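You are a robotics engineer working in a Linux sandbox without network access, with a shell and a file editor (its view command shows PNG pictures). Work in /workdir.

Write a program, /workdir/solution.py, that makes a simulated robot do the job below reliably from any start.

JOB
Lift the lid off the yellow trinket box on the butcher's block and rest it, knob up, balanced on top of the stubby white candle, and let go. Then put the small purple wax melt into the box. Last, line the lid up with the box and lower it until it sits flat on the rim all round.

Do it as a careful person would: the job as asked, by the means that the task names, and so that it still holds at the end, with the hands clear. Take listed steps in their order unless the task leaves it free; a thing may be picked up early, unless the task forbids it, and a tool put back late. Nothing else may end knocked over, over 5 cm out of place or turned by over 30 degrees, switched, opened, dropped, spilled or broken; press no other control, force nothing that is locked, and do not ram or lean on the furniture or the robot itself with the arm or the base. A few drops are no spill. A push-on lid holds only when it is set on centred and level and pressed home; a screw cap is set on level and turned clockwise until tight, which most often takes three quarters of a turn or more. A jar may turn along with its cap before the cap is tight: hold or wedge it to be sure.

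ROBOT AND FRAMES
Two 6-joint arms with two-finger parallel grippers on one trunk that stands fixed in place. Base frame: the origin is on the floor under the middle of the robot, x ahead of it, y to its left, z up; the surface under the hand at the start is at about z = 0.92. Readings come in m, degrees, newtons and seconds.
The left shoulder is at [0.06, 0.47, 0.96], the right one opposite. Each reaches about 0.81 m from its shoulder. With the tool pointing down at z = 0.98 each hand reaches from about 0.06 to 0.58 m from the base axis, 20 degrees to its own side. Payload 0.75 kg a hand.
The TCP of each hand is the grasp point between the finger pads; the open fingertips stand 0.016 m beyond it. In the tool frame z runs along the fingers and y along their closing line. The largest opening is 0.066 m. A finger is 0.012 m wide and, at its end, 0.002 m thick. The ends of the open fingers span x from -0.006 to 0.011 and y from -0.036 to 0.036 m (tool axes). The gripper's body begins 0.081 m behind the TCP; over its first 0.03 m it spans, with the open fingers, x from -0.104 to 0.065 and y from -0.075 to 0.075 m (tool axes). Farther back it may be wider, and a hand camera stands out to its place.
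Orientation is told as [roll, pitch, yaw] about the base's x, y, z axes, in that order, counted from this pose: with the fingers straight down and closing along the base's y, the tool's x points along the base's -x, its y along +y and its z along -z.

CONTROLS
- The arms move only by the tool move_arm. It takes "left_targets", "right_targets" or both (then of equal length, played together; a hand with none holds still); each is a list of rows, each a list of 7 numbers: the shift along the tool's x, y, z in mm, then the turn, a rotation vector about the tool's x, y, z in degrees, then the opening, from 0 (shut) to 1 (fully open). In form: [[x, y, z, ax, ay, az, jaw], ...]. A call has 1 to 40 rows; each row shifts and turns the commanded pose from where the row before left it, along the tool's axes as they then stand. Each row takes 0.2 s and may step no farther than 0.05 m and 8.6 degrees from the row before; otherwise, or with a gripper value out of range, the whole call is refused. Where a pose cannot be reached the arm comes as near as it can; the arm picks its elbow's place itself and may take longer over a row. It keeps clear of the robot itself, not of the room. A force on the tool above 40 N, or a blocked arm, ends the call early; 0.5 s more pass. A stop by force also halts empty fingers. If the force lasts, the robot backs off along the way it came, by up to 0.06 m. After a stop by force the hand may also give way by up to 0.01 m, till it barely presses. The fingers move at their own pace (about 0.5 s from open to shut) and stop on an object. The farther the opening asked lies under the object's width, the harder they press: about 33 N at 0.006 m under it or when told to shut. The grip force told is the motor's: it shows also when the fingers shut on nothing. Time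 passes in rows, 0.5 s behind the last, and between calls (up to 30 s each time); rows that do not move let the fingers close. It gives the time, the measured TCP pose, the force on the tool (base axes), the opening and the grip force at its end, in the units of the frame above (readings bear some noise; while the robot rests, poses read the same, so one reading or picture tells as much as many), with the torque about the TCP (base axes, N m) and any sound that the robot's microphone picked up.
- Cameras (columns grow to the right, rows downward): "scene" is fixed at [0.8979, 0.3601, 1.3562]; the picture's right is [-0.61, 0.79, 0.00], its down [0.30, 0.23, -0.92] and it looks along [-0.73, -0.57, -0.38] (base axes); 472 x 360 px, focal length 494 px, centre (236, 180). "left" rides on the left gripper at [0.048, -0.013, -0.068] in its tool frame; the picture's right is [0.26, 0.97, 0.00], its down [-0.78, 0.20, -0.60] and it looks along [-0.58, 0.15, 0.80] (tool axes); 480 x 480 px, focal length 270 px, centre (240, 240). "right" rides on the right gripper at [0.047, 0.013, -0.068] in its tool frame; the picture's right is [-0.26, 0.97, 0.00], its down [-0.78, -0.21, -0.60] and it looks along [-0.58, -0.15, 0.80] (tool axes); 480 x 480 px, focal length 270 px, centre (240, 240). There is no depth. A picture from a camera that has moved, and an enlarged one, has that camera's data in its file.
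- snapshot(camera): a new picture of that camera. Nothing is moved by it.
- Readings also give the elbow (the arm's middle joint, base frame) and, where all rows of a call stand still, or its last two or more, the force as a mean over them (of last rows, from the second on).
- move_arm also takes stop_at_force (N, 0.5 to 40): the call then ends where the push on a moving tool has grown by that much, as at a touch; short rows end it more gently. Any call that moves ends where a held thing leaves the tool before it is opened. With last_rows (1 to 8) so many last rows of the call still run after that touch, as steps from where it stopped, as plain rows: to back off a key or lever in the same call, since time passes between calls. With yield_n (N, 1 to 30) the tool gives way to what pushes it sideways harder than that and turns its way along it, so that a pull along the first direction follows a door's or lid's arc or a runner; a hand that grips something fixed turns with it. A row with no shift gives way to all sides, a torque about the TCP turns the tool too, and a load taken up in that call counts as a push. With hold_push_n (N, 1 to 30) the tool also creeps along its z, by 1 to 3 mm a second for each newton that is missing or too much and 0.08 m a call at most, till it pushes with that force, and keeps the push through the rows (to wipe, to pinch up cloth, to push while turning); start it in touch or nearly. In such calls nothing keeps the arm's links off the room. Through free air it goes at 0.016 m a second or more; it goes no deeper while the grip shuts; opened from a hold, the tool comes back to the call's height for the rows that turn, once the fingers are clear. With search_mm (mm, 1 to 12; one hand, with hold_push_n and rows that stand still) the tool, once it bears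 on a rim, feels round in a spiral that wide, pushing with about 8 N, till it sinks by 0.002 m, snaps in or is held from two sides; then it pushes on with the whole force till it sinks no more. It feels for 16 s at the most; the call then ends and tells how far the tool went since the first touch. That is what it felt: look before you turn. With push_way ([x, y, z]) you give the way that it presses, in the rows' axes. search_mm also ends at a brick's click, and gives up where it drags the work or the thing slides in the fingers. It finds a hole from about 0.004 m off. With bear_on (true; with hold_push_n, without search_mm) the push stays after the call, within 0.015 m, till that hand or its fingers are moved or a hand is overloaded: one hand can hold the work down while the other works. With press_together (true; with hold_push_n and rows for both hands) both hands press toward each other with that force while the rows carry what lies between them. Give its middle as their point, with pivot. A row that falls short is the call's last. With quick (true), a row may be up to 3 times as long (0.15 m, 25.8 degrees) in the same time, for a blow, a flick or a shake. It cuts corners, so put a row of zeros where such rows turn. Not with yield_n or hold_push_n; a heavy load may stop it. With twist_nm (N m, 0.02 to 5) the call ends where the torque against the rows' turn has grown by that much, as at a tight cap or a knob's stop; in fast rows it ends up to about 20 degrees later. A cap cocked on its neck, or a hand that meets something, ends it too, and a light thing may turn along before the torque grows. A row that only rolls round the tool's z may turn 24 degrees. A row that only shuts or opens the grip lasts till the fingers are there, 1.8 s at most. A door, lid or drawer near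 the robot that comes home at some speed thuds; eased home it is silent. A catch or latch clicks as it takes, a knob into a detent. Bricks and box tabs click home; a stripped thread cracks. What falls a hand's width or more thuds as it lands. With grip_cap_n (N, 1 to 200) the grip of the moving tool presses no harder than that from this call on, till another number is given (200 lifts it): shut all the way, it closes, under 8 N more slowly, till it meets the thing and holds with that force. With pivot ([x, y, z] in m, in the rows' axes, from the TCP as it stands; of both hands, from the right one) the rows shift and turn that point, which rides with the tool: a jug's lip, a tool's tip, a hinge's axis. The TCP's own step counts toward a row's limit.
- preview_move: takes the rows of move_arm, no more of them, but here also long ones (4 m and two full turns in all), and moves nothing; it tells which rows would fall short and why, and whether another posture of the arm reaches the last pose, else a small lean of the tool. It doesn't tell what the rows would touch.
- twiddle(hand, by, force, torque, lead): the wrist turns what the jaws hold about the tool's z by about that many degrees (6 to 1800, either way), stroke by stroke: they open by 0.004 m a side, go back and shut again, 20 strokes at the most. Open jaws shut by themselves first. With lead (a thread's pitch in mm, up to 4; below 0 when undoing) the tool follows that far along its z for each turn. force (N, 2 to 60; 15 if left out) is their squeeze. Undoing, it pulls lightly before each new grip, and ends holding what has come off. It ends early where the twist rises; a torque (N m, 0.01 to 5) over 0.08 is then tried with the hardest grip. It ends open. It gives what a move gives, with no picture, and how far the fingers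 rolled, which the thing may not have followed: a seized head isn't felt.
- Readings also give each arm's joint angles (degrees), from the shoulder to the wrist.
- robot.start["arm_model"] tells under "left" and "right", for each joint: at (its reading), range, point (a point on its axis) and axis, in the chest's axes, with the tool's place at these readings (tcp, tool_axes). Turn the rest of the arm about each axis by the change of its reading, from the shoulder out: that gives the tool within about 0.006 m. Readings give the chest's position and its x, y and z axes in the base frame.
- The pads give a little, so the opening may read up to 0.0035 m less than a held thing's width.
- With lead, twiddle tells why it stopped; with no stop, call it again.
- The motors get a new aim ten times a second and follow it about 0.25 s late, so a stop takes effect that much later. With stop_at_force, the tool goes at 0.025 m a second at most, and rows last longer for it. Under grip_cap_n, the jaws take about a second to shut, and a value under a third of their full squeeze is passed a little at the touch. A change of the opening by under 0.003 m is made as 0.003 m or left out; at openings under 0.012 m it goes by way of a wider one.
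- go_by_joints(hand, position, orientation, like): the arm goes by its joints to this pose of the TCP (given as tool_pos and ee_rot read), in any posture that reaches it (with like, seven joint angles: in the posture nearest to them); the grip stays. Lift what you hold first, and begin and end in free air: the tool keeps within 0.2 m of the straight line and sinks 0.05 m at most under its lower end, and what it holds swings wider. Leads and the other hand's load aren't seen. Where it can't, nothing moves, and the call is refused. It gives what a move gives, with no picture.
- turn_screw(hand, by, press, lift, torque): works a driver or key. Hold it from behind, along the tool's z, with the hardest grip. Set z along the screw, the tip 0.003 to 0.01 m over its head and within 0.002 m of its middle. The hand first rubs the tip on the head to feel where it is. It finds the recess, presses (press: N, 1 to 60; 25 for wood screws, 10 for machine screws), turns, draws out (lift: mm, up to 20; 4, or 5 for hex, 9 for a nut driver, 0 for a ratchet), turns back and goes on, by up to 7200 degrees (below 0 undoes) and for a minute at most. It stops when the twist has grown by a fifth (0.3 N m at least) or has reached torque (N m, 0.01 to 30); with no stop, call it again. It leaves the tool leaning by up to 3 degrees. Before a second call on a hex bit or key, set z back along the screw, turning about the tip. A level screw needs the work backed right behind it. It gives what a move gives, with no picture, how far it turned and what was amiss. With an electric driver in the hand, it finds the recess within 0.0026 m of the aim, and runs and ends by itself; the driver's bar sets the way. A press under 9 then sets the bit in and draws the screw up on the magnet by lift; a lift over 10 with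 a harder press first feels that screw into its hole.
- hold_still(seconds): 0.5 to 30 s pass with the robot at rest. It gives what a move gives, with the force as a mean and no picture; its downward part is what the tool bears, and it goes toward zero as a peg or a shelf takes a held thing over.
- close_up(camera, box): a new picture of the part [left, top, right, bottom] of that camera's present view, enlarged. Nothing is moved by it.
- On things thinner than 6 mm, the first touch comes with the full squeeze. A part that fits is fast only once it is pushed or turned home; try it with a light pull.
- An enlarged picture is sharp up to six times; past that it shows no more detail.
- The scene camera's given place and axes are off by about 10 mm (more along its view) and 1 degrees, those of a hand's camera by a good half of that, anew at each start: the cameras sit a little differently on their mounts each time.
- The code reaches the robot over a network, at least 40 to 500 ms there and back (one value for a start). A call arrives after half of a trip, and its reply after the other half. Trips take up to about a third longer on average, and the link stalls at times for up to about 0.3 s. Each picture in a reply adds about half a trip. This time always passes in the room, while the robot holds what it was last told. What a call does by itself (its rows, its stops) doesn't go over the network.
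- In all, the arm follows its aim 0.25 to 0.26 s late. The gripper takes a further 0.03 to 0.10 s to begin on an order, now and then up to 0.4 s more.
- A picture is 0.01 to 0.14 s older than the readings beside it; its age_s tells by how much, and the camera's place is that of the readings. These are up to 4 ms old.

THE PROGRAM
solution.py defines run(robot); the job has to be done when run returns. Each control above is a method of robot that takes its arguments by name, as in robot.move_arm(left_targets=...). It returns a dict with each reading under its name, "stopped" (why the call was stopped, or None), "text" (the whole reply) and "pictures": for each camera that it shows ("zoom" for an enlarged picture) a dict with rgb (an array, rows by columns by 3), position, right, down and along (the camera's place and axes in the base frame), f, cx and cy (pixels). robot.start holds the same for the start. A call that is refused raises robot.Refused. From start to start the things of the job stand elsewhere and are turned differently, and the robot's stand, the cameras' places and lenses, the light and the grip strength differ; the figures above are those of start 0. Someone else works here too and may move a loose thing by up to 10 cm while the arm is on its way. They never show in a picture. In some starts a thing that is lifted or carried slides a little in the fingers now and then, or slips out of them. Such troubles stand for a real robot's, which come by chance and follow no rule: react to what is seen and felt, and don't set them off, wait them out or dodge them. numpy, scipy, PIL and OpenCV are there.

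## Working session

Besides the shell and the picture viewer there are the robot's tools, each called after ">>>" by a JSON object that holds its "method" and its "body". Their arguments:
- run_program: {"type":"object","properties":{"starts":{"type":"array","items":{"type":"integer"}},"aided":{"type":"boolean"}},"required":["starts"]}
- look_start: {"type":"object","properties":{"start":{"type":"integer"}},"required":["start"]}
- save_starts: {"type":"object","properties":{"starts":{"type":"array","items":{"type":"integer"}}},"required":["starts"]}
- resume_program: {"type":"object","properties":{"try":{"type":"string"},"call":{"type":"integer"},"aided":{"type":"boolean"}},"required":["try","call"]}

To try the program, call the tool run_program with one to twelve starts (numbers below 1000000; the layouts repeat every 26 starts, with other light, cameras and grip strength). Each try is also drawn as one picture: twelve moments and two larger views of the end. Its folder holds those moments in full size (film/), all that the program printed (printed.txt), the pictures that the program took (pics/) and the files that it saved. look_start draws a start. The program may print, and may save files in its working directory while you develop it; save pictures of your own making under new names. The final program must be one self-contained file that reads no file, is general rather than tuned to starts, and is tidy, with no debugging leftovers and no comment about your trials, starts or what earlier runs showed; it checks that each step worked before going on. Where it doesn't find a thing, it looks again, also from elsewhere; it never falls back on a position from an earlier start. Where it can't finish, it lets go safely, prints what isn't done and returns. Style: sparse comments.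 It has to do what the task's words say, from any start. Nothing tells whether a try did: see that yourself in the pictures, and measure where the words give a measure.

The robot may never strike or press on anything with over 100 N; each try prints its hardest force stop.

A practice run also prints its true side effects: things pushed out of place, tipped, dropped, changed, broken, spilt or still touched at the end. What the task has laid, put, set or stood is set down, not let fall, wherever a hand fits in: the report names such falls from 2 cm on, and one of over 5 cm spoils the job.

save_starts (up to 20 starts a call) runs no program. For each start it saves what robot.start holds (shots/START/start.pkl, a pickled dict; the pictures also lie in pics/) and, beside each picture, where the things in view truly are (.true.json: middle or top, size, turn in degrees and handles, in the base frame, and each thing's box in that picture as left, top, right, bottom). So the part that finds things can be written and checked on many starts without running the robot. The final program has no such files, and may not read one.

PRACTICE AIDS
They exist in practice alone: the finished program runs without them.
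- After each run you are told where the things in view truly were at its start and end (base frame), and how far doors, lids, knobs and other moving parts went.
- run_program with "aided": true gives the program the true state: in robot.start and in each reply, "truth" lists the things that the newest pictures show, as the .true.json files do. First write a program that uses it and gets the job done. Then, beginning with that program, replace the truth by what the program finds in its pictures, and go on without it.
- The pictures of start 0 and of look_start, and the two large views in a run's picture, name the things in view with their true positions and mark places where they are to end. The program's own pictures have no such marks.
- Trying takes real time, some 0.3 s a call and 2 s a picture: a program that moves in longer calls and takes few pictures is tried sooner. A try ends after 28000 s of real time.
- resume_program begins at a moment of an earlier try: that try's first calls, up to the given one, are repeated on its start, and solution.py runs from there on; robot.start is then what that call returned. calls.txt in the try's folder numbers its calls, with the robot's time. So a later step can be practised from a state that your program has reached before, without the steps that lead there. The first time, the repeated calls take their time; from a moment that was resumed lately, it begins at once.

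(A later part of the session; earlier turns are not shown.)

>>> {"method": "run_program", "body": {"starts": [53,62,63,64,65,66,67,68,69,70,71,72]}}

```text
start 53: the program ran to its end; ended at 278 s after 152 calls; force stops 0; side effects: none; picture: runs/016_start53/film.png
truly, at the start (base frame, m): trinket box lid middle [0.49, -0.07, 0.972], turned 0.0 degrees; stubby candle middle [0.53, 0.193, 0.962], turned -141.0 degrees; lavender wax melt middle [0.352, -0.189, 0.927], turned 159.0 degrees; yellow trinket box middle [0.49, -0.07, 0.94], turned 0.0 degrees; dog figurine middle [0.684, -0.01, 0.966], turned 0.0 degrees
truly, at the end (base frame, m): trinket box lid middle [0.492, -0.071, 0.972], turned 0.0 degrees; stubby candle middle [0.53, 0.193, 0.963], turned -141.0 degrees; yellow trinket box middle [0.49, -0.07, 0.94], turned 0.0 degrees
truly, parts that move: left block drawer slides from 0 (shut) to 343 (open) mm: 0 at the start, 0 to 0 on the way, 0 at the end; scale cradle slides from -3 (shut) to 18 (open) mm: 0 at the start, 0 to 0 on the way, 0 at the end
Setback: not seen where it was expected: wax melt.
Done.

start 62: the program ran to its end; ended at 215 s after 142 calls; force stops 0; side effects: none; picture: runs/016_start62/film.png
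truly, at the start (base frame, m): trinket box lid middle [0.49, -0.07, 0.972], turned 0.0 degrees; stubby candle middle [0.528, 0.208, 0.962], turned -126.0 degrees; lavender wax melt middle [0.347, -0.205, 0.927], turned -38.0 degrees; yellow trinket box middle [0.49, -0.07, 0.94], turned 0.0 degrees
truly, at the end (base frame, m): trinket box lid middle [0.49, -0.073, 0.972], turned 0.0 degrees; stubby candle middle [0.528, 0.208, 0.963], turned -126.0 degrees; yellow trinket box middle [0.49, -0.07, 0.94], turned 0.0 degrees
truly, parts that move: scale needle turns from -80 (shut) to 420 (open) degrees: 0 at the start, 0 to 0 on the way, 0 at the end
Done.

start 63: the program ran to its end; ended at 274 s after 161 calls; force stops 0; side effects: none; picture: runs/016_start63/film.png
truly, at the start (base frame, m): trinket box lid middle [0.49, 0.03, 0.972], turned 0.0 degrees; stubby candle middle [0.457, 0.284, 0.962], turned -1.0 degrees; lavender wax melt middle [0.496, -0.093, 0.927], turned -64.0 degrees; yellow trinket box middle [0.49, 0.03, 0.94], turned 0.0 degrees; dog figurine middle [0.684, 0.09, 0.966], turned 0.0 degrees
truly, at the end (base frame, m): trinket box lid middle [0.488, 0.03, 0.972], turned 0.0 degrees; stubby candle middle [0.457, 0.284, 0.963], turned -1.0 degrees; yellow trinket box middle [0.489, 0.03, 0.94], turned 0.0 degrees
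truly, parts that move: left block drawer slides from 0 (shut) to 343 (open) mm: 0 at the start, 0 to 0 on the way, 0 at the end
Setback: not seen where it was expected: wax melt.
Done.

start 64: the program ran to its end; ended at 206 s after 141 calls; force stops 0; side effects: none; picture: runs/016_start64/film.png
truly, at the start (base frame, m): trinket box lid middle [0.49, 0.13, 0.972], turned 0.0 degrees; stubby candle middle [0.601, 0.269, 0.962], turned 106.0 degrees; lavender wax melt middle [0.278, -0.044, 0.927], turned 22.0 degrees; yellow trinket box middle [0.49, 0.13, 0.94], turned 0.0 degrees; dog figurine middle [0.684, 0.19, 0.966], turned 0.0 degrees
truly, at the end (base frame, m): trinket box lid middle [0.49, 0.128, 0.972], turned 1.0 degrees; stubby candle middle [0.601, 0.269, 0.963], turned 106.0 degrees; yellow trinket box middle [0.49, 0.13, 0.94], turned 0.0 degrees
truly, parts that move: left block drawer slides from 0 (shut) to 343 (open) mm: 0 at the start, 0 to 0 on the way, 0 at the end; espresso mode dial turns from 0 (shut) to 120 (open) degrees: 0 at the start, 0 to 0 on the way, 0 at the end; scale cradle slides from -3 (shut) to 18 (open) mm: 0 at the start, 0 to 0 on the way, 0 at the end; group lock lever turns from 0 (shut) to 80 (open) degrees: 0.3 at the start, 0.3 to 0.3 on the way, 0.3 at the end
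Done.

start 65: the program ran to its end; ended at 261 s after 159 calls; force stops 0; side effects: none; picture: runs/016_start65/film.png
truly, at the start (base frame, m): trinket box lid middle [0.49, 0.03, 0.972], turned 0.0 degrees; stubby candle middle [0.594, 0.161, 0.962], turned -41.0 degrees; lavender wax melt middle [0.419, -0.081, 0.927], turned -62.0 degrees; yellow trinket box middle [0.49, 0.03, 0.94], turned 0.0 degrees
truly, at the end (base frame, m): trinket box lid middle [0.489, 0.028, 0.972], turned 0.0 degrees; stubby candle middle [0.594, 0.161, 0.963], turned -41.0 degrees; yellow trinket box middle [0.49, 0.03, 0.94], turned 0.0 degrees
truly, parts that move: left block drawer slides from 0 (shut) to 343 (open) mm: 0 at the start, 0 to 0 on the way, 0 at the end; espresso mode dial turns from 0 (shut) to 120 (open) degrees: 0 at the start, 0 to 0 on the way, 0 at the end; scale cradle slides from -3 (shut) to 18 (open) mm: 0 at the start, 0 to 0 on the way, 0 at the end; group lock lever turns from 0 (shut) to 80 (open) degrees: 0.3 at the start, 0.3 to 0.3 on the way, 0.3 at the end
Setback: not seen where it was expected: wax melt.
Done.

start 66: the program ran to its end; ended at 225 s after 145 calls; force stops 0; side effects: none; picture: runs/016_start66/film.png
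truly, at the start (base frame, m): trinket box lid middle [0.54, 0.13, 0.972], turned 0.0 degrees; stubby candle middle [0.449, 0.364, 0.962], turned 13.0 degrees; lavender wax melt middle [0.355, -0.038, 0.927], turned 26.0 degrees; yellow trinket box middle [0.54, 0.13, 0.94], turned 0.0 degrees
truly, at the end (base frame, m): trinket box lid middle [0.541, 0.131, 0.972], turned 0.0 degrees; stubby candle middle [0.449, 0.364, 0.963], turned 13.0 degrees; yellow trinket box middle [0.54, 0.13, 0.94], turned 0.0 degrees
truly, parts that move: left block drawer slides from 0 (shut) to 343 (open) mm: 0 at the start, 0 to 0 on the way, 0 at the end
Done.

start 67: the program ran to its end; ended at 108 s after 59 calls; force stops 0; side effects: none; picture: runs/016_start67/film.png
truly, at the start (base frame, m): trinket box lid middle [0.49, 0.03, 0.972], turned 0.0 degrees; stubby candle middle [0.479, 0.264, 0.962], turned 98.0 degrees; lavender wax melt middle [0.478, -0.081, 0.927], turned 106.0 degrees; yellow trinket box middle [0.49, 0.03, 0.94], turned 0.0 degrees
truly, at the end (base frame, m): trinket box lid middle [0.49, 0.03, 0.972], turned 0.0 degrees; stubby candle middle [0.479, 0.264, 0.962], turned 98.0 degrees; lavender wax melt middle [0.478, -0.081, 0.927], turned 106.0 degrees; yellow trinket box middle [0.49, 0.03, 0.94], turned 0.0 degrees
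truly, parts that move: left block drawer slides from 0 (shut) to 343 (open) mm: 0 at the start, 0 to 0 on the way, 0 at the end
Stopping: cannot find the candle.
Not done: rest the lid on the candle; put the wax melt into the box; close the box with its lid

start 68: the program ran to its end; ended at 224 s after 143 calls; force stops 0; side effects: none; picture: runs/016_start68/film.png
truly, at the start (base frame, m): trinket box lid middle [0.49, 0.08, 0.972], turned 0.0 degrees; stubby candle middle [0.387, 0.191, 0.962], turned -79.0 degrees; lavender wax melt middle [0.343, 0.022, 0.927], turned 54.0 degrees; yellow trinket box middle [0.49, 0.08, 0.94], turned 0.0 degrees; dog figurine middle [0.684, 0.14, 0.966], turned 0.0 degrees
truly, at the end (base frame, m): trinket box lid middle [0.491, 0.08, 0.972], turned 1.0 degrees; stubby candle middle [0.387, 0.191, 0.963], turned -79.0 degrees; yellow trinket box middle [0.49, 0.08, 0.94], turned 0.0 degrees
truly, parts that move: left block drawer slides from 0 (shut) to 343 (open) mm: 0 at the start, 0 to 0 on the way, 0 at the end
Done.

start 69: the program ran to its end; ended at 217 s after 145 calls; force stops 0; side effects: none; picture: runs/016_start69/film.png
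truly, at the start (base frame, m): trinket box lid middle [0.49, 0.03, 0.972], turned 0.0 degrees; stubby candle middle [0.592, 0.109, 0.962], turned 180.0 degrees; lavender wax melt middle [0.346, -0.131, 0.927], turned -101.0 degrees; yellow trinket box middle [0.49, 0.03, 0.94], turned 0.0 degrees
truly, at the end (base frame, m): trinket box lid middle [0.487, 0.029, 0.972], turned 1.0 degrees; stubby candle middle [0.592, 0.109, 0.963], turned 180.0 degrees; yellow trinket box middle [0.488, 0.031, 0.94], turned 0.0 degrees
truly, parts that move: left block drawer slides from 0 (shut) to 343 (open) mm: 0 at the start, 0 to 0 on the way, 0 at the end; espresso mode dial turns from 0 (shut) to 120 (open) degrees: 0 at the start, 0 to 0 on the way, 0 at the end; scale needle turns from -80 (shut) to 420 (open) degrees: 0 at the start, 0 to 0 on the way, 0 at the end; group lock lever turns from 0 (shut) to 80 (open) degrees: 0.3 at the start, 0.3 to 0.3 on the way, 0.3 at the end
Done.

start 70: the program ran to its end; ended at 198 s after 138 calls; force stops 0; side effects: none; picture: runs/016_start70/film.png
truly, at the start (base frame, m): trinket box lid middle [0.49, 0.08, 0.972], turned 0.0 degrees; stubby candle middle [0.492, 0.197, 0.962], turned 78.0 degrees; lavender wax melt middle [0.316, 0.018, 0.927], turned -142.0 degrees; yellow trinket box middle [0.49, 0.08, 0.94], turned 0.0 degrees; dog figurine middle [0.684, 0.14, 0.966], turned 0.0 degrees
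truly, at the end (base frame, m): trinket box lid middle [0.49, 0.078, 0.972], turned 0.0 degrees; stubby candle middle [0.492, 0.197, 0.963], turned 78.0 degrees; yellow trinket box middle [0.49, 0.08, 0.94], turned 0.0 degrees
truly, parts that move: left block drawer slides from 0 (shut) to 343 (open) mm: 0 at the start, 0 to 0 on the way, 0 at the end
Done.

start 71: the program ran to its end; ended at 205 s after 139 calls; force stops 0; side effects: none; picture: runs/016_start71/film.png
truly, at the start (base frame, m): trinket box lid middle [0.49, 0.08, 0.972], turned 0.0 degrees; stubby candle middle [0.576, 0.229, 0.962], turned 32.0 degrees; lavender wax melt middle [0.311, 0.118, 0.927], turned -114.0 degrees; yellow trinket box middle [0.49, 0.08, 0.94], turned 0.0 degrees; dog figurine middle [0.684, 0.14, 0.966], turned 0.0 degrees
truly, at the end (base frame, m): trinket box lid middle [0.489, 0.079, 0.972], turned 1.0 degrees; stubby candle middle [0.576, 0.229, 0.963], turned 32.0 degrees; yellow trinket box middle [0.489, 0.08, 0.94], turned 0.0 degrees
truly, parts that move: left block drawer slides from 0 (shut) to 343 (open) mm: 0 at the start, 0 to 0 on the way, 0 at the end; scale cradle slides from -3 (shut) to 18 (open) mm: 0 at the start, 0 to 0 on the way, 0 at the end; espresso mode dial turns from 0 (shut) to 120 (open) degrees: 0 at the start, 0 to 0 on the way, 0 at the end
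Done.

start 72: the program ran to its end; ended at 264 s after 144 calls; force stops 0; side effects: none; picture: runs/016_start72/film.png
truly, at the start (base frame, m): trinket box lid middle [0.54, 0.08, 0.972], turned 0.0 degrees; stubby candle middle [0.435, 0.207, 0.962], turned -35.0 degrees; lavender wax melt middle [0.415, -0.103, 0.927], turned 9.0 degrees; yellow trinket box middle [0.54, 0.08, 0.94], turned 0.0 degrees
truly, at the end (base frame, m): trinket box lid middle [0.539, 0.081, 0.972], turned 0.0 degrees; stubby candle middle [0.435, 0.207, 0.963], turned -35.0 degrees; yellow trinket box middle [0.539, 0.08, 0.94], turned 0.0 degrees
truly, parts that move: left block drawer slides from 0 (shut) to 343 (open) mm: 0 at the start, 0 to 0 on the way, 0 at the end
Done.
```

```bash
cd /workdir && ls && wc -l src/*.py && ls runs | tail -20
```

```text
__pycache__
dev
mk.sh
pics
runs
shots
solution.py
src
src_v1
src_v2
start0
v.png
v2.png
   58 src/kin.py
   24 src/mv0.py
   13 src/rec.py
  180 src/s1_geom.py
  194 src/s2_rig.py
  175 src/s3_shapes.py
  172 src/s4_fit.py
  126 src/s5_arm.py
  254 src/s6_see.py
  244 src/s7_job.py
   78 src/wrap.py
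 1518 total
015_start54
015_start55
015_start56
015_start57
015_start58
015_start59
015_start60
015_start61
016_start53
016_start62
016_start63
016_start64
016_start65
016_start66
016_start67
016_start68
016_start69
016_start70
016_start71
016_start72
```

```bash
cd /workdir && cat src/s1_geom.py src/s2_rig.py src/s3_shapes.py
```

```text
"""Trinket box: lid onto the candle, wax melt into the box, lid back onto the box."""
from collections import namedtuple
from contextlib import suppress
from functools import lru_cache
from itertools import product

import cv2
import numpy as np
from scipy.linalg import eigvalsh
from scipy.ndimage import uniform_filter1d
from scipy.spatial import ConvexHull, cKDTree

TABLE = 0.92
UP = np.array([0.0, 0.0, 1.0])
DOWN = np.diag([-1.0, 1.0, -1.0])
JOINTS = [0, 1, 3, 4, 5, 6]
SIDES = ("left", "right")
MM = 0.001
DEG = np.pi / 180
norm = np.linalg.norm


class Setback(Exception):
    """A step went wrong and can be tried again."""


class GiveUp(Exception):
    """The job cannot be finished."""


# ---------------------------------------------------------------- geometry

def rot(v):
    return cv2.Rodrigues(np.asarray(v, float))[0]


def rotvec(R):
    return cv2.Rodrigues(np.ascontiguousarray(R))[0].ravel()


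def pose(R, p):
    T = np.eye(4)
    T[:3, :3], T[:3, 3] = R, p
    return T


def inv(T):
    return pose(T[:3, :3].T, -T[:3, :3].T @ T[:3, 3])


def apply(T, points):
    return np.asarray(points) @ T[:3, :3].T + T[:3, 3]


def nudged(T, twist):
    return pose(rot(twist[3:]) @ T[:3, :3], T[:3, 3] + twist[:3])


def lifted(T, height):
    return pose(T[:3, :3], T[:3, 3] + UP * height)


def gap(A, B):
    """The twist that takes pose A to pose B."""
    return np.r_[B[:3, 3] - A[:3, 3], rotvec(B[:3, :3] @ A[:3, :3].T)]


def axes_pose(axes, position):
    u, _, vt = np.linalg.svd(np.column_stack(axes))
    return pose(u @ vt, position)


def direction(heading, rise):
    return np.array([np.cos(heading) * np.cos(rise), np.sin(heading) * np.cos(rise), np.sin(rise)])


def standing(x, y, z=TABLE, yaw=0.0):
    return pose(rot(UP * yaw), [x, y, z])


def yaw_of(T):
    return np.arctan2(T[1, 0], T[0, 0])


def tilt_of(T):
    return np.arccos(np.clip(T[2, 2], -1, 1))


def lean_of(tool):
    return np.pi - tilt_of(tool)


def angle(a, b):
    return np.arccos(np.clip(a @ b / (norm(a) * norm(b) + 1e-12), -1, 1)) / DEG


def wrap(value, period):
    return (value + period / 2) % period - period / 2


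def tool_pose(position, heading, lean):
    """Fingers down, leaning by `lean` so that they point toward `heading`."""
    return pose(rot(UP * heading) @ rot([0, -lean, 0]) @ DOWN, position)


def read_pose(reply, side):
    roll, pitch, yaw = np.radians(reply[side + "_ee_rot"])
    return pose(rot([0, 0, yaw]) @ rot([0, pitch, 0]) @ rot([roll, 0, 0]) @ DOWN, reply[side + "_tool_pos"])


def picture_pose(picture):
    return axes_pose([picture[k] for k in ("right", "down", "along")], picture["position"])


class Chain:
    """Kinematics of one arm, as its motors see it."""

    def __init__(self, start, side):
        model = start["arm_model"][side]
        chest = axes_pose(start["chest axes"], start["chest position"])
        self.at = np.radians(model["at"])[JOINTS]
        self.range = np.radians(model["range"])[JOINTS]
        axis = np.array(model["axis"])[JOINTS] @ chest[:3, :3].T
        self.axis = axis / norm(axis, axis=1, keepdims=True)
        self.point = apply(chest, model["point"])[JOINTS]
        self.home = chest @ axes_pose(model["tool_axes"], model["tcp"])
        self.side, self.shoulder = side, self.point[1]
        self.hand = norm(self.home[:3, 3] - self.point[4])
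        self.length = norm(self.point[2] - self.point[1]) + norm(self.point[4] - self.point[2])

    def links(self, q):
        R, t, axes, points = np.eye(3), np.zeros(3), [], []
        for a, p, turn in zip(self.axis, self.point, q - self.at):
            axes.append(R @ a)
            points.append(R @ p + t)
            R = R @ rot(a * turn)
            t = points[-1] - R @ p
        return pose(R, t) @ self.home, np.array(axes), np.array(points)

    def fk(self, q):
        return self.links(q)[0]

    def jacobian(self, q):
        T, axes, points = self.links(q)
        return T, np.vstack([np.cross(axes, T[:3, 3] - points).T, axes.T])

    def ik(self, goal, q):
        """Joint angles near q that come closest to that pose."""
        weight = np.array([1, 1, 1, 0.3, 0.3, 0.3])
        for _ in range(40):
            T, J = self.jacobian(q)
            e = gap(T, goal) * weight
            if norm(e) < 2e-5:
                break
            J *= weight[:, None]
            step = np.linalg.solve(J.T @ J + 2e-5 * np.eye(6), J.T @ e)
            q = np.clip(q + step * min(1, 0.3 / np.abs(step).max()), *self.range.T)
        return q

    def reading(self, reply):
        """The joint angles of a reply, sharpened by its finer tool pose."""
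        q = np.radians(reply[self.side + "_joint angles"])[JOINTS]
        T, J = self.jacobian(q)
        weight = np.array([6, 6, 6, 1, 1, 1])
        J *= weight[:, None]
        return q + np.linalg.solve(J.T @ J + np.eye(6), J.T @ (weight * gap(T, read_pose(reply, self.side))))

    def bends(self, T):
        """Elbow, wrist and the share of its length that the arm stretches, for that tool pose."""
        wrist = T[:3, 3] - self.hand * T[:3, 2]
        reach = wrist - self.shoulder
        span = norm(reach) / self.length
        rise = np.arcsin(reach[2] / norm(reach)) - np.arccos(min(span, 1))
        return wrist - direction(self.bearing(wrist), rise) * self.length / 2, wrist, span

    def bearing(self, point):
        return np.arctan2(*(point[:2] - self.shoulder[:2])[::-1])

    def polar(self, bearing, radius, z):
        return np.r_[self.shoulder[:2] + radius * direction(bearing, 0)[:2], z]


# ---------------------------------------------------------------- calibration

class View:
    """One picture. Its pose T is the calibrated one."""

    def __init__(self, rig, camera, picture, hands):
        self.rig, self.camera, self.hands = rig, camera, hands
        self.rgb = np.ascontiguousarray(picture["rgb"][..., :3])
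        self.f = picture["f"]
        self.centre = np.array([picture["cx"], picture["cy"]]) - 0.5
        self.size = np.array(self.rgb.shape[1::-1])
        self.given = picture_pose(picture)
        self.slack, self.support = np.zeros(6), 0
        self.q = None
        if camera in SIDES:
            self.q = rig.chain[camera].ik(self.given @ inv(rig.mount[camera]), hands[camera][0])
        self.stamp = -1

    @property
    def T(self):
        if self.stamp != self.rig.stamp:
            self.pose, self.stamp = nudged(self.rig.camera_pose(self)[0], self.slack), self.rig.stamp
        return self.pose

    def robot_solids(self):
        return [solid for side, (q, width) in self.hands.items() for solid in arm_solids(
            self.rig.chain[side], self.rig.tool(side, self.q if side == self.camera else q), width)
            if side != self.camera or solid[0] not in PALM[side]]

    def project(self, points):
        local = apply(inv(self.T), points)
        return local[..., :2] / np.maximum(local[..., 2:], 1e-3) * self.f + self.centre, local[..., 2]

    def rays(self, pixels):
        return np.c_[(pixels - self.centre) / self.f, np.ones(len(pixels))]

    def inside(self, pixels, margin=0):
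        return ((pixels >= margin) & (pixels <= self.size - 1 - margin)).all(axis=-1)

    def on_plane(self, image, z, step):
        """The image as seen on the level plane at z over the work area; also the grid-to-picture map."""
        grid = np.array([[step, 0, AREA[0, 0]], [0, step, AREA[0, 1]], [0, 0, z]]) - np.outer(self.T[:3, 3], UP)
        H = np.array([[self.f, 0, self.centre[0]], [0, self.f, self.centre[1]], [0, 0, 1]]) @ self.T[:3, :3].T @ grid
        nx, ny = np.round((AREA[1] - AREA[0]) / step).astype(int)
        flat = cv2.warpPerspective(image, H, (nx, ny), flags=cv2.INTER_LINEAR | cv2.WARP_INVERSE_MAP)
        flat[H[2, 0] * np.arange(nx) + H[2, 1] * np.arange(ny)[:, None] + H[2, 2] < 0.02] = 0
        return flat, H


AREA = np.array([[0.15, -0.5], [0.85, 0.6]])


class Rig:
    """Errors of the joints, arm bases and camera mounts, found by matching the wood's pattern between views."""

    ARM_SPREAD = np.r_[np.array([1, 1, 1, 2.5, 2.5, 2.5]) * DEG, [6 * MM] * 3, [0.4 * DEG] * 3,
                       [5 * MM] * 3, [0.6 * DEG] * 3, [0.5 * DEG] * 3]
    SCENE_SPREAD = np.r_[[12 * MM] * 3, [1 * DEG] * 3]
    VIEW_SPREAD = np.r_[[0.2 * MM] * 3, [0.03 * DEG] * 3]

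    def __init__(self, start):
        self.chain = {s: Chain(start, s) for s in SIDES}
        self.mount = {s: inv(self.chain[s].home) @ picture_pose(start["pictures"][s]) for s in SIDES}
        n = len(self.ARM_SPREAD)
        self.part = {"left": slice(0, n), "right": slice(n, 2 * n), "scene": slice(2 * n, 2 * n + 6)}
        self.spread = np.r_[self.ARM_SPREAD, self.ARM_SPREAD, self.SCENE_SPREAD]
        self.x = np.zeros(len(self.spread))
        self.views, self.pairs, self.stamp = [], [], 0
        self.sift, self.matcher = cv2.SIFT_create(1500, contrastThreshold=0.015), cv2.BFMatcher()

    @staticmethod
    def levers(q):
        """Roughly how gravity loads the shoulder, the elbow and the wrist."""
        forearm = q[1] + q[2]
        return np.array([np.sin(q[1]), np.sin(forearm), np.sin(forearm + q[4]) * np.cos(q[3])])

    def base(self, side):
        shoulder = standing(*self.chain[side].shoulder)
        return nudged(shoulder, self.x[self.part[side]][6:12]) @ inv(shoulder)

    def links(self, side, q):
        x, chain = self.x[self.part[side]], self.chain[side]
        q = q + x[:6] + np.r_[0, x[18:20] * self.levers(q)[:2], 0, x[20] * self.levers(q)[2], 0]
        base = self.base(side)
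        T, axes, points = chain.links(q)
        return base @ T, axes @ base[:3, :3].T, apply(base, points)

    def tool(self, side, q):
        return self.links(side, q)[0]

    def joints(self, side, goal, q):
        """Motor angles near q that truly bring the tool to that pose."""
        chain = self.chain[side]
        for _ in range(3):
            q = chain.ik(goal @ inv(self.tool(side, q)) @ chain.fk(q), q)
        return q

    def eye(self, side, q):
        return self.tool(side, q) @ nudged(self.mount[side], self.x[self.part[side]][12:18])

    def camera_pose(self, view):
        """A view's pose and how it changes with the errors of its camera."""
        x = self.x[self.part[view.camera]]
        if view.camera == "scene":
            return nudged(view.given, x), np.eye(6)
        tool, axes, points = self.links(view.camera, view.q)
        T = self.eye(view.camera, view.q)
        place, R = T[:3, 3], tool[:3, :3]
        J = np.zeros((6, len(x)))
        J[:3, :6], J[3:, :6] = np.cross(axes, place - points).T, axes.T
        J[:, 6:12] = np.eye(6)
        J[:3, 9:12] = np.cross(np.eye(3), place - points[1]).T
        J[:3, 12:15] = J[3:, 15:18] = R
        J[:, 18:] = J[:, [1, 2, 4]] * self.levers(view.q)
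        return T, J

    def features(self, view):
        grey = cv2.cvtColor(view.rgb, cv2.COLOR_RGB2GRAY)
        hue, sat, val = cv2.split(cv2.cvtColor(cv2.GaussianBlur(view.rgb, (0, 0), 1), cv2.COLOR_RGB2HSV))
        wood = ((hue < 20) | (hue > 165)) & (val > 40) & (sat > 30)
        wood = cv2.erode(wood.astype(np.uint8) * 255, np.ones((5, 5)))
        flat, H = view.on_plane(grey, TABLE, MM)
        mask = (view.on_plane(wood, TABLE, MM)[0] > 200).astype(np.uint8)
        keys, codes = self.sift.detectAndCompute(flat, mask)
        if len(keys) < 20:
            return None
        spots = np.array([k.pt for k in keys]) - 0.25
        pixels = np.c_[spots, np.ones(len(spots))] @ H.T
        return spots * MM, view.rays(pixels[:, :2] / pixels[:, 2:]), codes

    def add(self, view):
        view.marks = self.features(view)
        if view.marks is None:
            return
        for i, other in enumerate(self.views):
            if view.camera == other.camera == "scene":
                continue
            near = self.matcher.knnMatch(other.marks[2], view.marks[2], k=2)
            m = np.array([(a.queryIdx, a.trainIdx) for a, b in near if a.distance < 0.8 * b.distance], int)
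            m = m.reshape(-1, 2)
            m = m[norm(other.marks[0][m[:, 0]] - view.marks[0][m[:, 1]], axis=1) < 0.12]
            if len(m) < 10:
                continue
            H, good = cv2.findHomography(other.marks[0][m[:, 0]], view.marks[0][m[:, 1]], cv2.RANSAC, 1.5 * MM)
            if H is not None and good.sum() >= 10:
                m = m[good.ravel() > 0]
                m = m[np.linspace(0, len(m) - 1, min(len(m), 40)).astype(int)]
                self.pairs.append((i, len(self.views), other.marks[1][m[:, 0]], view.marks[1][m[:, 1]]))
        self.views.append(view)

    @staticmethod
    def landing(view, rays):
        """Where rays meet the table, how that moves with the camera, and its covariance."""
        d = rays @ view.T[:3, :3].T
        arm = d * ((TABLE - view.T[2, 3]) / np.minimum(d[:, 2], -0.05))[:, None]
        P = np.concatenate([np.broadcast_to(np.eye(2), (len(d), 2, 2)), -arm[:, :2, None] / arm[:, 2:, None]], 2)
        turn = np.cross(arm[:, None, :], P)
        cover = turn @ turn.transpose(0, 2, 1) * (0.4 / view.f) ** 2 + np.eye(2) * (0.15 * MM) ** 2
        return view.T[:2, 3] + arm[:, :2], np.concatenate([P, turn], 2), cover

    def support(self, camera):
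        """How many matches agree with that camera's calibration."""
        return sum(view.support for view in self.views if view.camera == camera)

    def solve(self, widths):
        n, count = len(self.x), len(self.views)
        spread = np.r_[self.spread, np.concatenate(
            [self.VIEW_SPREAD * (1 if v.camera in SIDES else 0.01) for v in self.views])]
        for width in widths:
            A, b = np.zeros((6 * count, 6 * count)), np.zeros(6 * count)
            for v in self.views:
                v.support = 0
            for i, j, rays_i, rays_j in self.pairs:
                xi, Ji, Ci = self.landing(self.views[i], rays_i)
                xj, Jj, Cj = self.landing(self.views[j], rays_j)
                e, J, W = (xi - xj)[..., None], np.concatenate([Ji, -Jj], 2), np.linalg.inv(Ci + Cj)
                misfit = e.transpose(0, 2, 1) @ W @ e
                JW = J.transpose(0, 2, 1) @ W / (1 + misfit / width ** 2) / 3
                k = np.r_[6 * i:6 * i + 6, 6 * j:6 * j + 6]
                A[np.ix_(k, k)] += (JW @ J).sum(0)
                b[k] += (JW @ e).sum(0).ravel()
                for v in (self.views[i], self.views[j]):
                    v.support += int((misfit < 6).sum())
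            G = np.c_[np.zeros((6 * count, n)), np.eye(6 * count)]
            for i, v in enumerate(self.views):
                G[6 * i:6 * i + 6, self.part[v.camera]] = self.camera_pose(v)[1]
            G *= spread
            z = np.concatenate([self.x] + [v.slack for v in self.views]) / spread
            z = spread * (z - np.linalg.solve(G.T @ A @ G + np.eye(len(z)), G.T @ b + z))
            self.x, self.stamp = z[:n], self.stamp + 1
            for i, v in enumerate(self.views):
                v.slack = z[n + 6 * i:n + 6 * i + 6]


# ---------------------------------------------------------------- shapes

class Solid:
    """A convex part of a thing or of the robot, given in mm."""

    def __init__(self, points, colour=None):
        points = np.asarray(points) * MM
        hull = ConvexHull(points)
        self.points, self.colour = points[hull.vertices], colour
        self.planes = np.unique(hull.equations.round(5), axis=0)
        self.sides = points[hull.simplices[:, [0, 1, 1, 2, 2, 0]].reshape(-1, 2)]

    @lru_cache(None)
    def skin(self, spacing):
        points = np.vstack([np.linspace(a, b, 2 + int(norm(b - a) / spacing)) for a, b in self.sides])
        return points[np.unique((points / spacing * 2).round(), axis=0, return_index=True)[1]]

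    def crossing(self, eye, points, margin):
        """For sight lines through the points: where they enter the solid (1 is the point itself), or inf."""
        rate = (points - eye) @ self.planes[:, :3].T
        t = (margin - self.planes[:, :3] @ eye - self.planes[:, 3]) / np.where(rate == 0, 1e-12, rate)
        enter, leave = np.where(rate < 0, t, -np.inf).max(1), np.where(rate >= 0, t, np.inf).min(1)
        return np.where((enter < leave) & (leave > 0), enter, np.inf)


class Turned(Solid):
    """A profile of (radius, height) swept round a rectangle with half sides `core`; open above if it has a wall."""

    def __init__(self, profile, colour, core=(0, 0), base=0, wall=0):
        turn = (np.arange(24) + 0.5) * np.pi / 12
        around = np.c_[np.cos(turn), np.sin(turn)]
        rings = [np.c_[np.sign(around) * core + r * around, np.full(24, base + z)] for r, z in profile]
        super().__init__(np.vstack(rings), colour)
        self.core, self.radius, self.wall = np.array(core) * MM, max(r for r, _ in profile) * MM, wall * MM
        self.low, self.high = self.points[:, 2].min(), self.points[:, 2].max()

    def sideways(self, points):
        d = np.abs(points[..., :2]) - self.core
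        return norm(np.maximum(d, 0), axis=-1) + np.minimum(d.max(-1), 0) - self.radius

    def distance(self, points):
        """How far the points are from the solid and from the space beneath it."""
        side, level = self.sideways(points), points[:, 2] - self.high
        if self.wall:
            side = np.maximum(side, -side - self.wall)
        return np.hypot(np.maximum(side, 0), np.maximum(level, 0)) + np.minimum(np.maximum(side, level), 0)

    def crossing(self, eye, points, margin):
        enter = super().crossing(eye, points, margin)
        if self.wall:
            mouth = eye + (points - eye) * ((self.high - eye[2]) / (points[:, 2:] - eye[2] + 1e-12))
            enter[np.maximum(self.sideways(mouth), self.sideways(points)) < -self.wall - margin] = np.inf
        return enter


def rounded(radius, low, high, edge):
    arc = np.linspace(0, np.pi / 2, 5)
    r, z = radius - edge + edge * np.cos(arc), edge * np.sin(arc) - edge
    return list(zip(r, low - z)) + list(zip(r, high + z))


def corners(x, y, z):
    return [[a, b, c] for a in x for b in y for c in z]


def ramp(value, low, high):
    return np.clip((value - low) / (high - low), 0, 1)


def yellow(rgb):
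    r, g, b = np.moveaxis(rgb, -1, 0)
    hue = (g - b) / np.maximum(r - b, 1)
    bright = ramp(hue, 0.56, 0.68) * ramp(g - b, 25, 55) * ramp(g - r, 25, 10)
    deep = ramp(hue, 0.36, 0.46) * ramp(b / np.maximum(g, 1), 0.42, 0.26) * ramp(r, 25, 50) * ramp(g - r, 0, -8)
    return np.maximum(bright, deep)


def purple(rgb):
    r, g, b = np.moveaxis(rgb, -1, 0)
    return ramp((np.minimum(r, b) - g) / (rgb.max(-1) + 60), 0.03, 0.08)


def white(rgb):
    r, g, b = np.moveaxis(rgb, -1, 0)
    top = rgb.max(-1)
    return ramp(rgb.min(-1) / (top + 1), 0.5, 0.72) * ramp(top, 70, 120) * ramp(g - (r + b) / 2, -7, -2)


def brown(rgb):
    return ramp(rgb[..., 1], 150, 110) * ramp(rgb[..., 0] - rgb[..., 2], 2, 12) * (1 - yellow(rgb))


def lid_parts(base):
    """Slab, knob and stem, counted from the underside of the plug."""
    return [Turned(rounded(6, 5.4, 18.8, 5.1), yellow, (61.4, 34.2), base),
            Turned(rounded(8.6, 28, 35, 3.4), brown, base=base),
            Turned([(3.8, 18.8), (3.8, 29)], brown, base=base)]


BOX = Turned([(10, 0), (14.4, 4.5), (14.4, 39), (13.4, 40)], yellow, (50.3, 23), wall=4.5)
CANDLE = Turned([(18.9, 0), (18.9, 82.6), (18.2, 84.3), (16.5, 85)], white)
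MELT = Turned([(14.5, 0), (16.8, 12.4), (15.8, 13.5)], purple)
MELT_UPTURNED = Turned([(15.8, 0), (16.8, 1.1), (14.5, 13.5)], purple)
LID_SEAT, BOX_FLOOR = 35 * MM, 5 * MM

FINGERTIP, PAD_MIDDLE = 16 * MM, 2.5 * MM
FINGER = np.array(corners((-2.5, 7.5), (0, 2), [16]) + corners((-7, 12), (0, 9), [0])
                  + corners((-20, 22), (3, 24), [-40]) + corners((-24, 26), (6, 28), (-56, -78)))
FINGERS = [(k, Solid(FINGER * [1, k, 1])) for k in (1, -1)]
CAMERA = np.array(corners((45, 66), (-25, -4), (-83, -74)) + corners((50, 58), (-25, -4), (-90, -67))
                  + corners([25], (-14, 0), (-90, -80)))
HOUSING = [Solid(corners(*spans)) for spans in (((-32, 28), (-76, 76), (-102, -77)),
                                                ((-40, 32), (-32, 32), (-225, -100)),
                                                ((-112, -30), (-35, 35), (-140, -90)))]
PALM = {side: HOUSING + [Solid(CAMERA * [1, k, 1])] for side, k in zip(SIDES, (1, -1))}
LIMB = Solid(corners((-40, 40), (-40, 40), (-30, 330)))
FINGER_SKIN = [(k, finger.skin(5 * MM)) for k, finger in FINGERS]
PALM_SKIN = {side: np.vstack([part.skin(12 * MM) for part in PALM[side]]) for side in SIDES}


def finger_points(width):
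    return np.vstack([skin + [0, k * width / 2, 0] for k, skin in FINGER_SKIN])


def arm_solids(chain, T, width):
    elbow, wrist, _ = chain.bends(T)
    across = direction(chain.bearing(wrist) + np.pi / 2, 0)
    limbs = [(LIMB, axes_pose([across, np.cross(b - a, across), b - a], a))
             for a, b in ((elbow, wrist), (chain.shoulder, elbow))]
    fingers = [(finger, T @ standing(0, k * width / 2, 0)) for k, finger in FINGERS]
    return fingers + [(part, T) for part in PALM[chain.side]] + limbs


def clearance(points, solids):
    return min((solid.distance(apply(inv(T), points)).min() for solid, T in solids), default=1.0)


class Thing:
    """Something on the table, or riding on its carrier: a hand or another thing.

    `freedom`: how far its pose may be off (mm, degrees). `grasp`: pad and fingertip heights, jaw gaps (mm).
    """

    def __init__(self, name, parts, freedom, grasp=(0, 0, 0, 0, 0)):
        self.name, self.parts = name, parts
        self.freedom = np.maximum(np.array(freedom) * ([MM] * 3 + [DEG] * 3), 1e-5)
        self.pinch, self.tips, self.width, self.gape, self.release = np.array(grasp) * MM
        self.carrier = self.local = self.last = None

    @property
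    def body(self):
        return self.parts[0]

    @property
    def T(self):
        if self.carrier is None:
            return self.local
        return None if self.carrier.T is None else self.carrier.T @ self.local

    def put(self, T, carrier=None):
        self.carrier, self.local = carrier, inv(carrier.T) @ T if carrier else T

    def solids(self, T=None):
        return [(part, self.T if T is None else T) for part in self.parts]

    @property
    def centre(self):
        return apply(self.T, UP * (self.body.low + self.body.high) / 2)

    def grip(self, heading, lean):
        """The tool's pose in the thing's frame for a pinch across its axis."""
        depth = FINGERTIP - (self.pinch - self.tips - 5 * MM * np.sin(lean)) / np.cos(lean)
        return tool_pose(UP * self.pinch, heading, lean) @ standing(-PAD_MIDDLE, 0, -depth)
```

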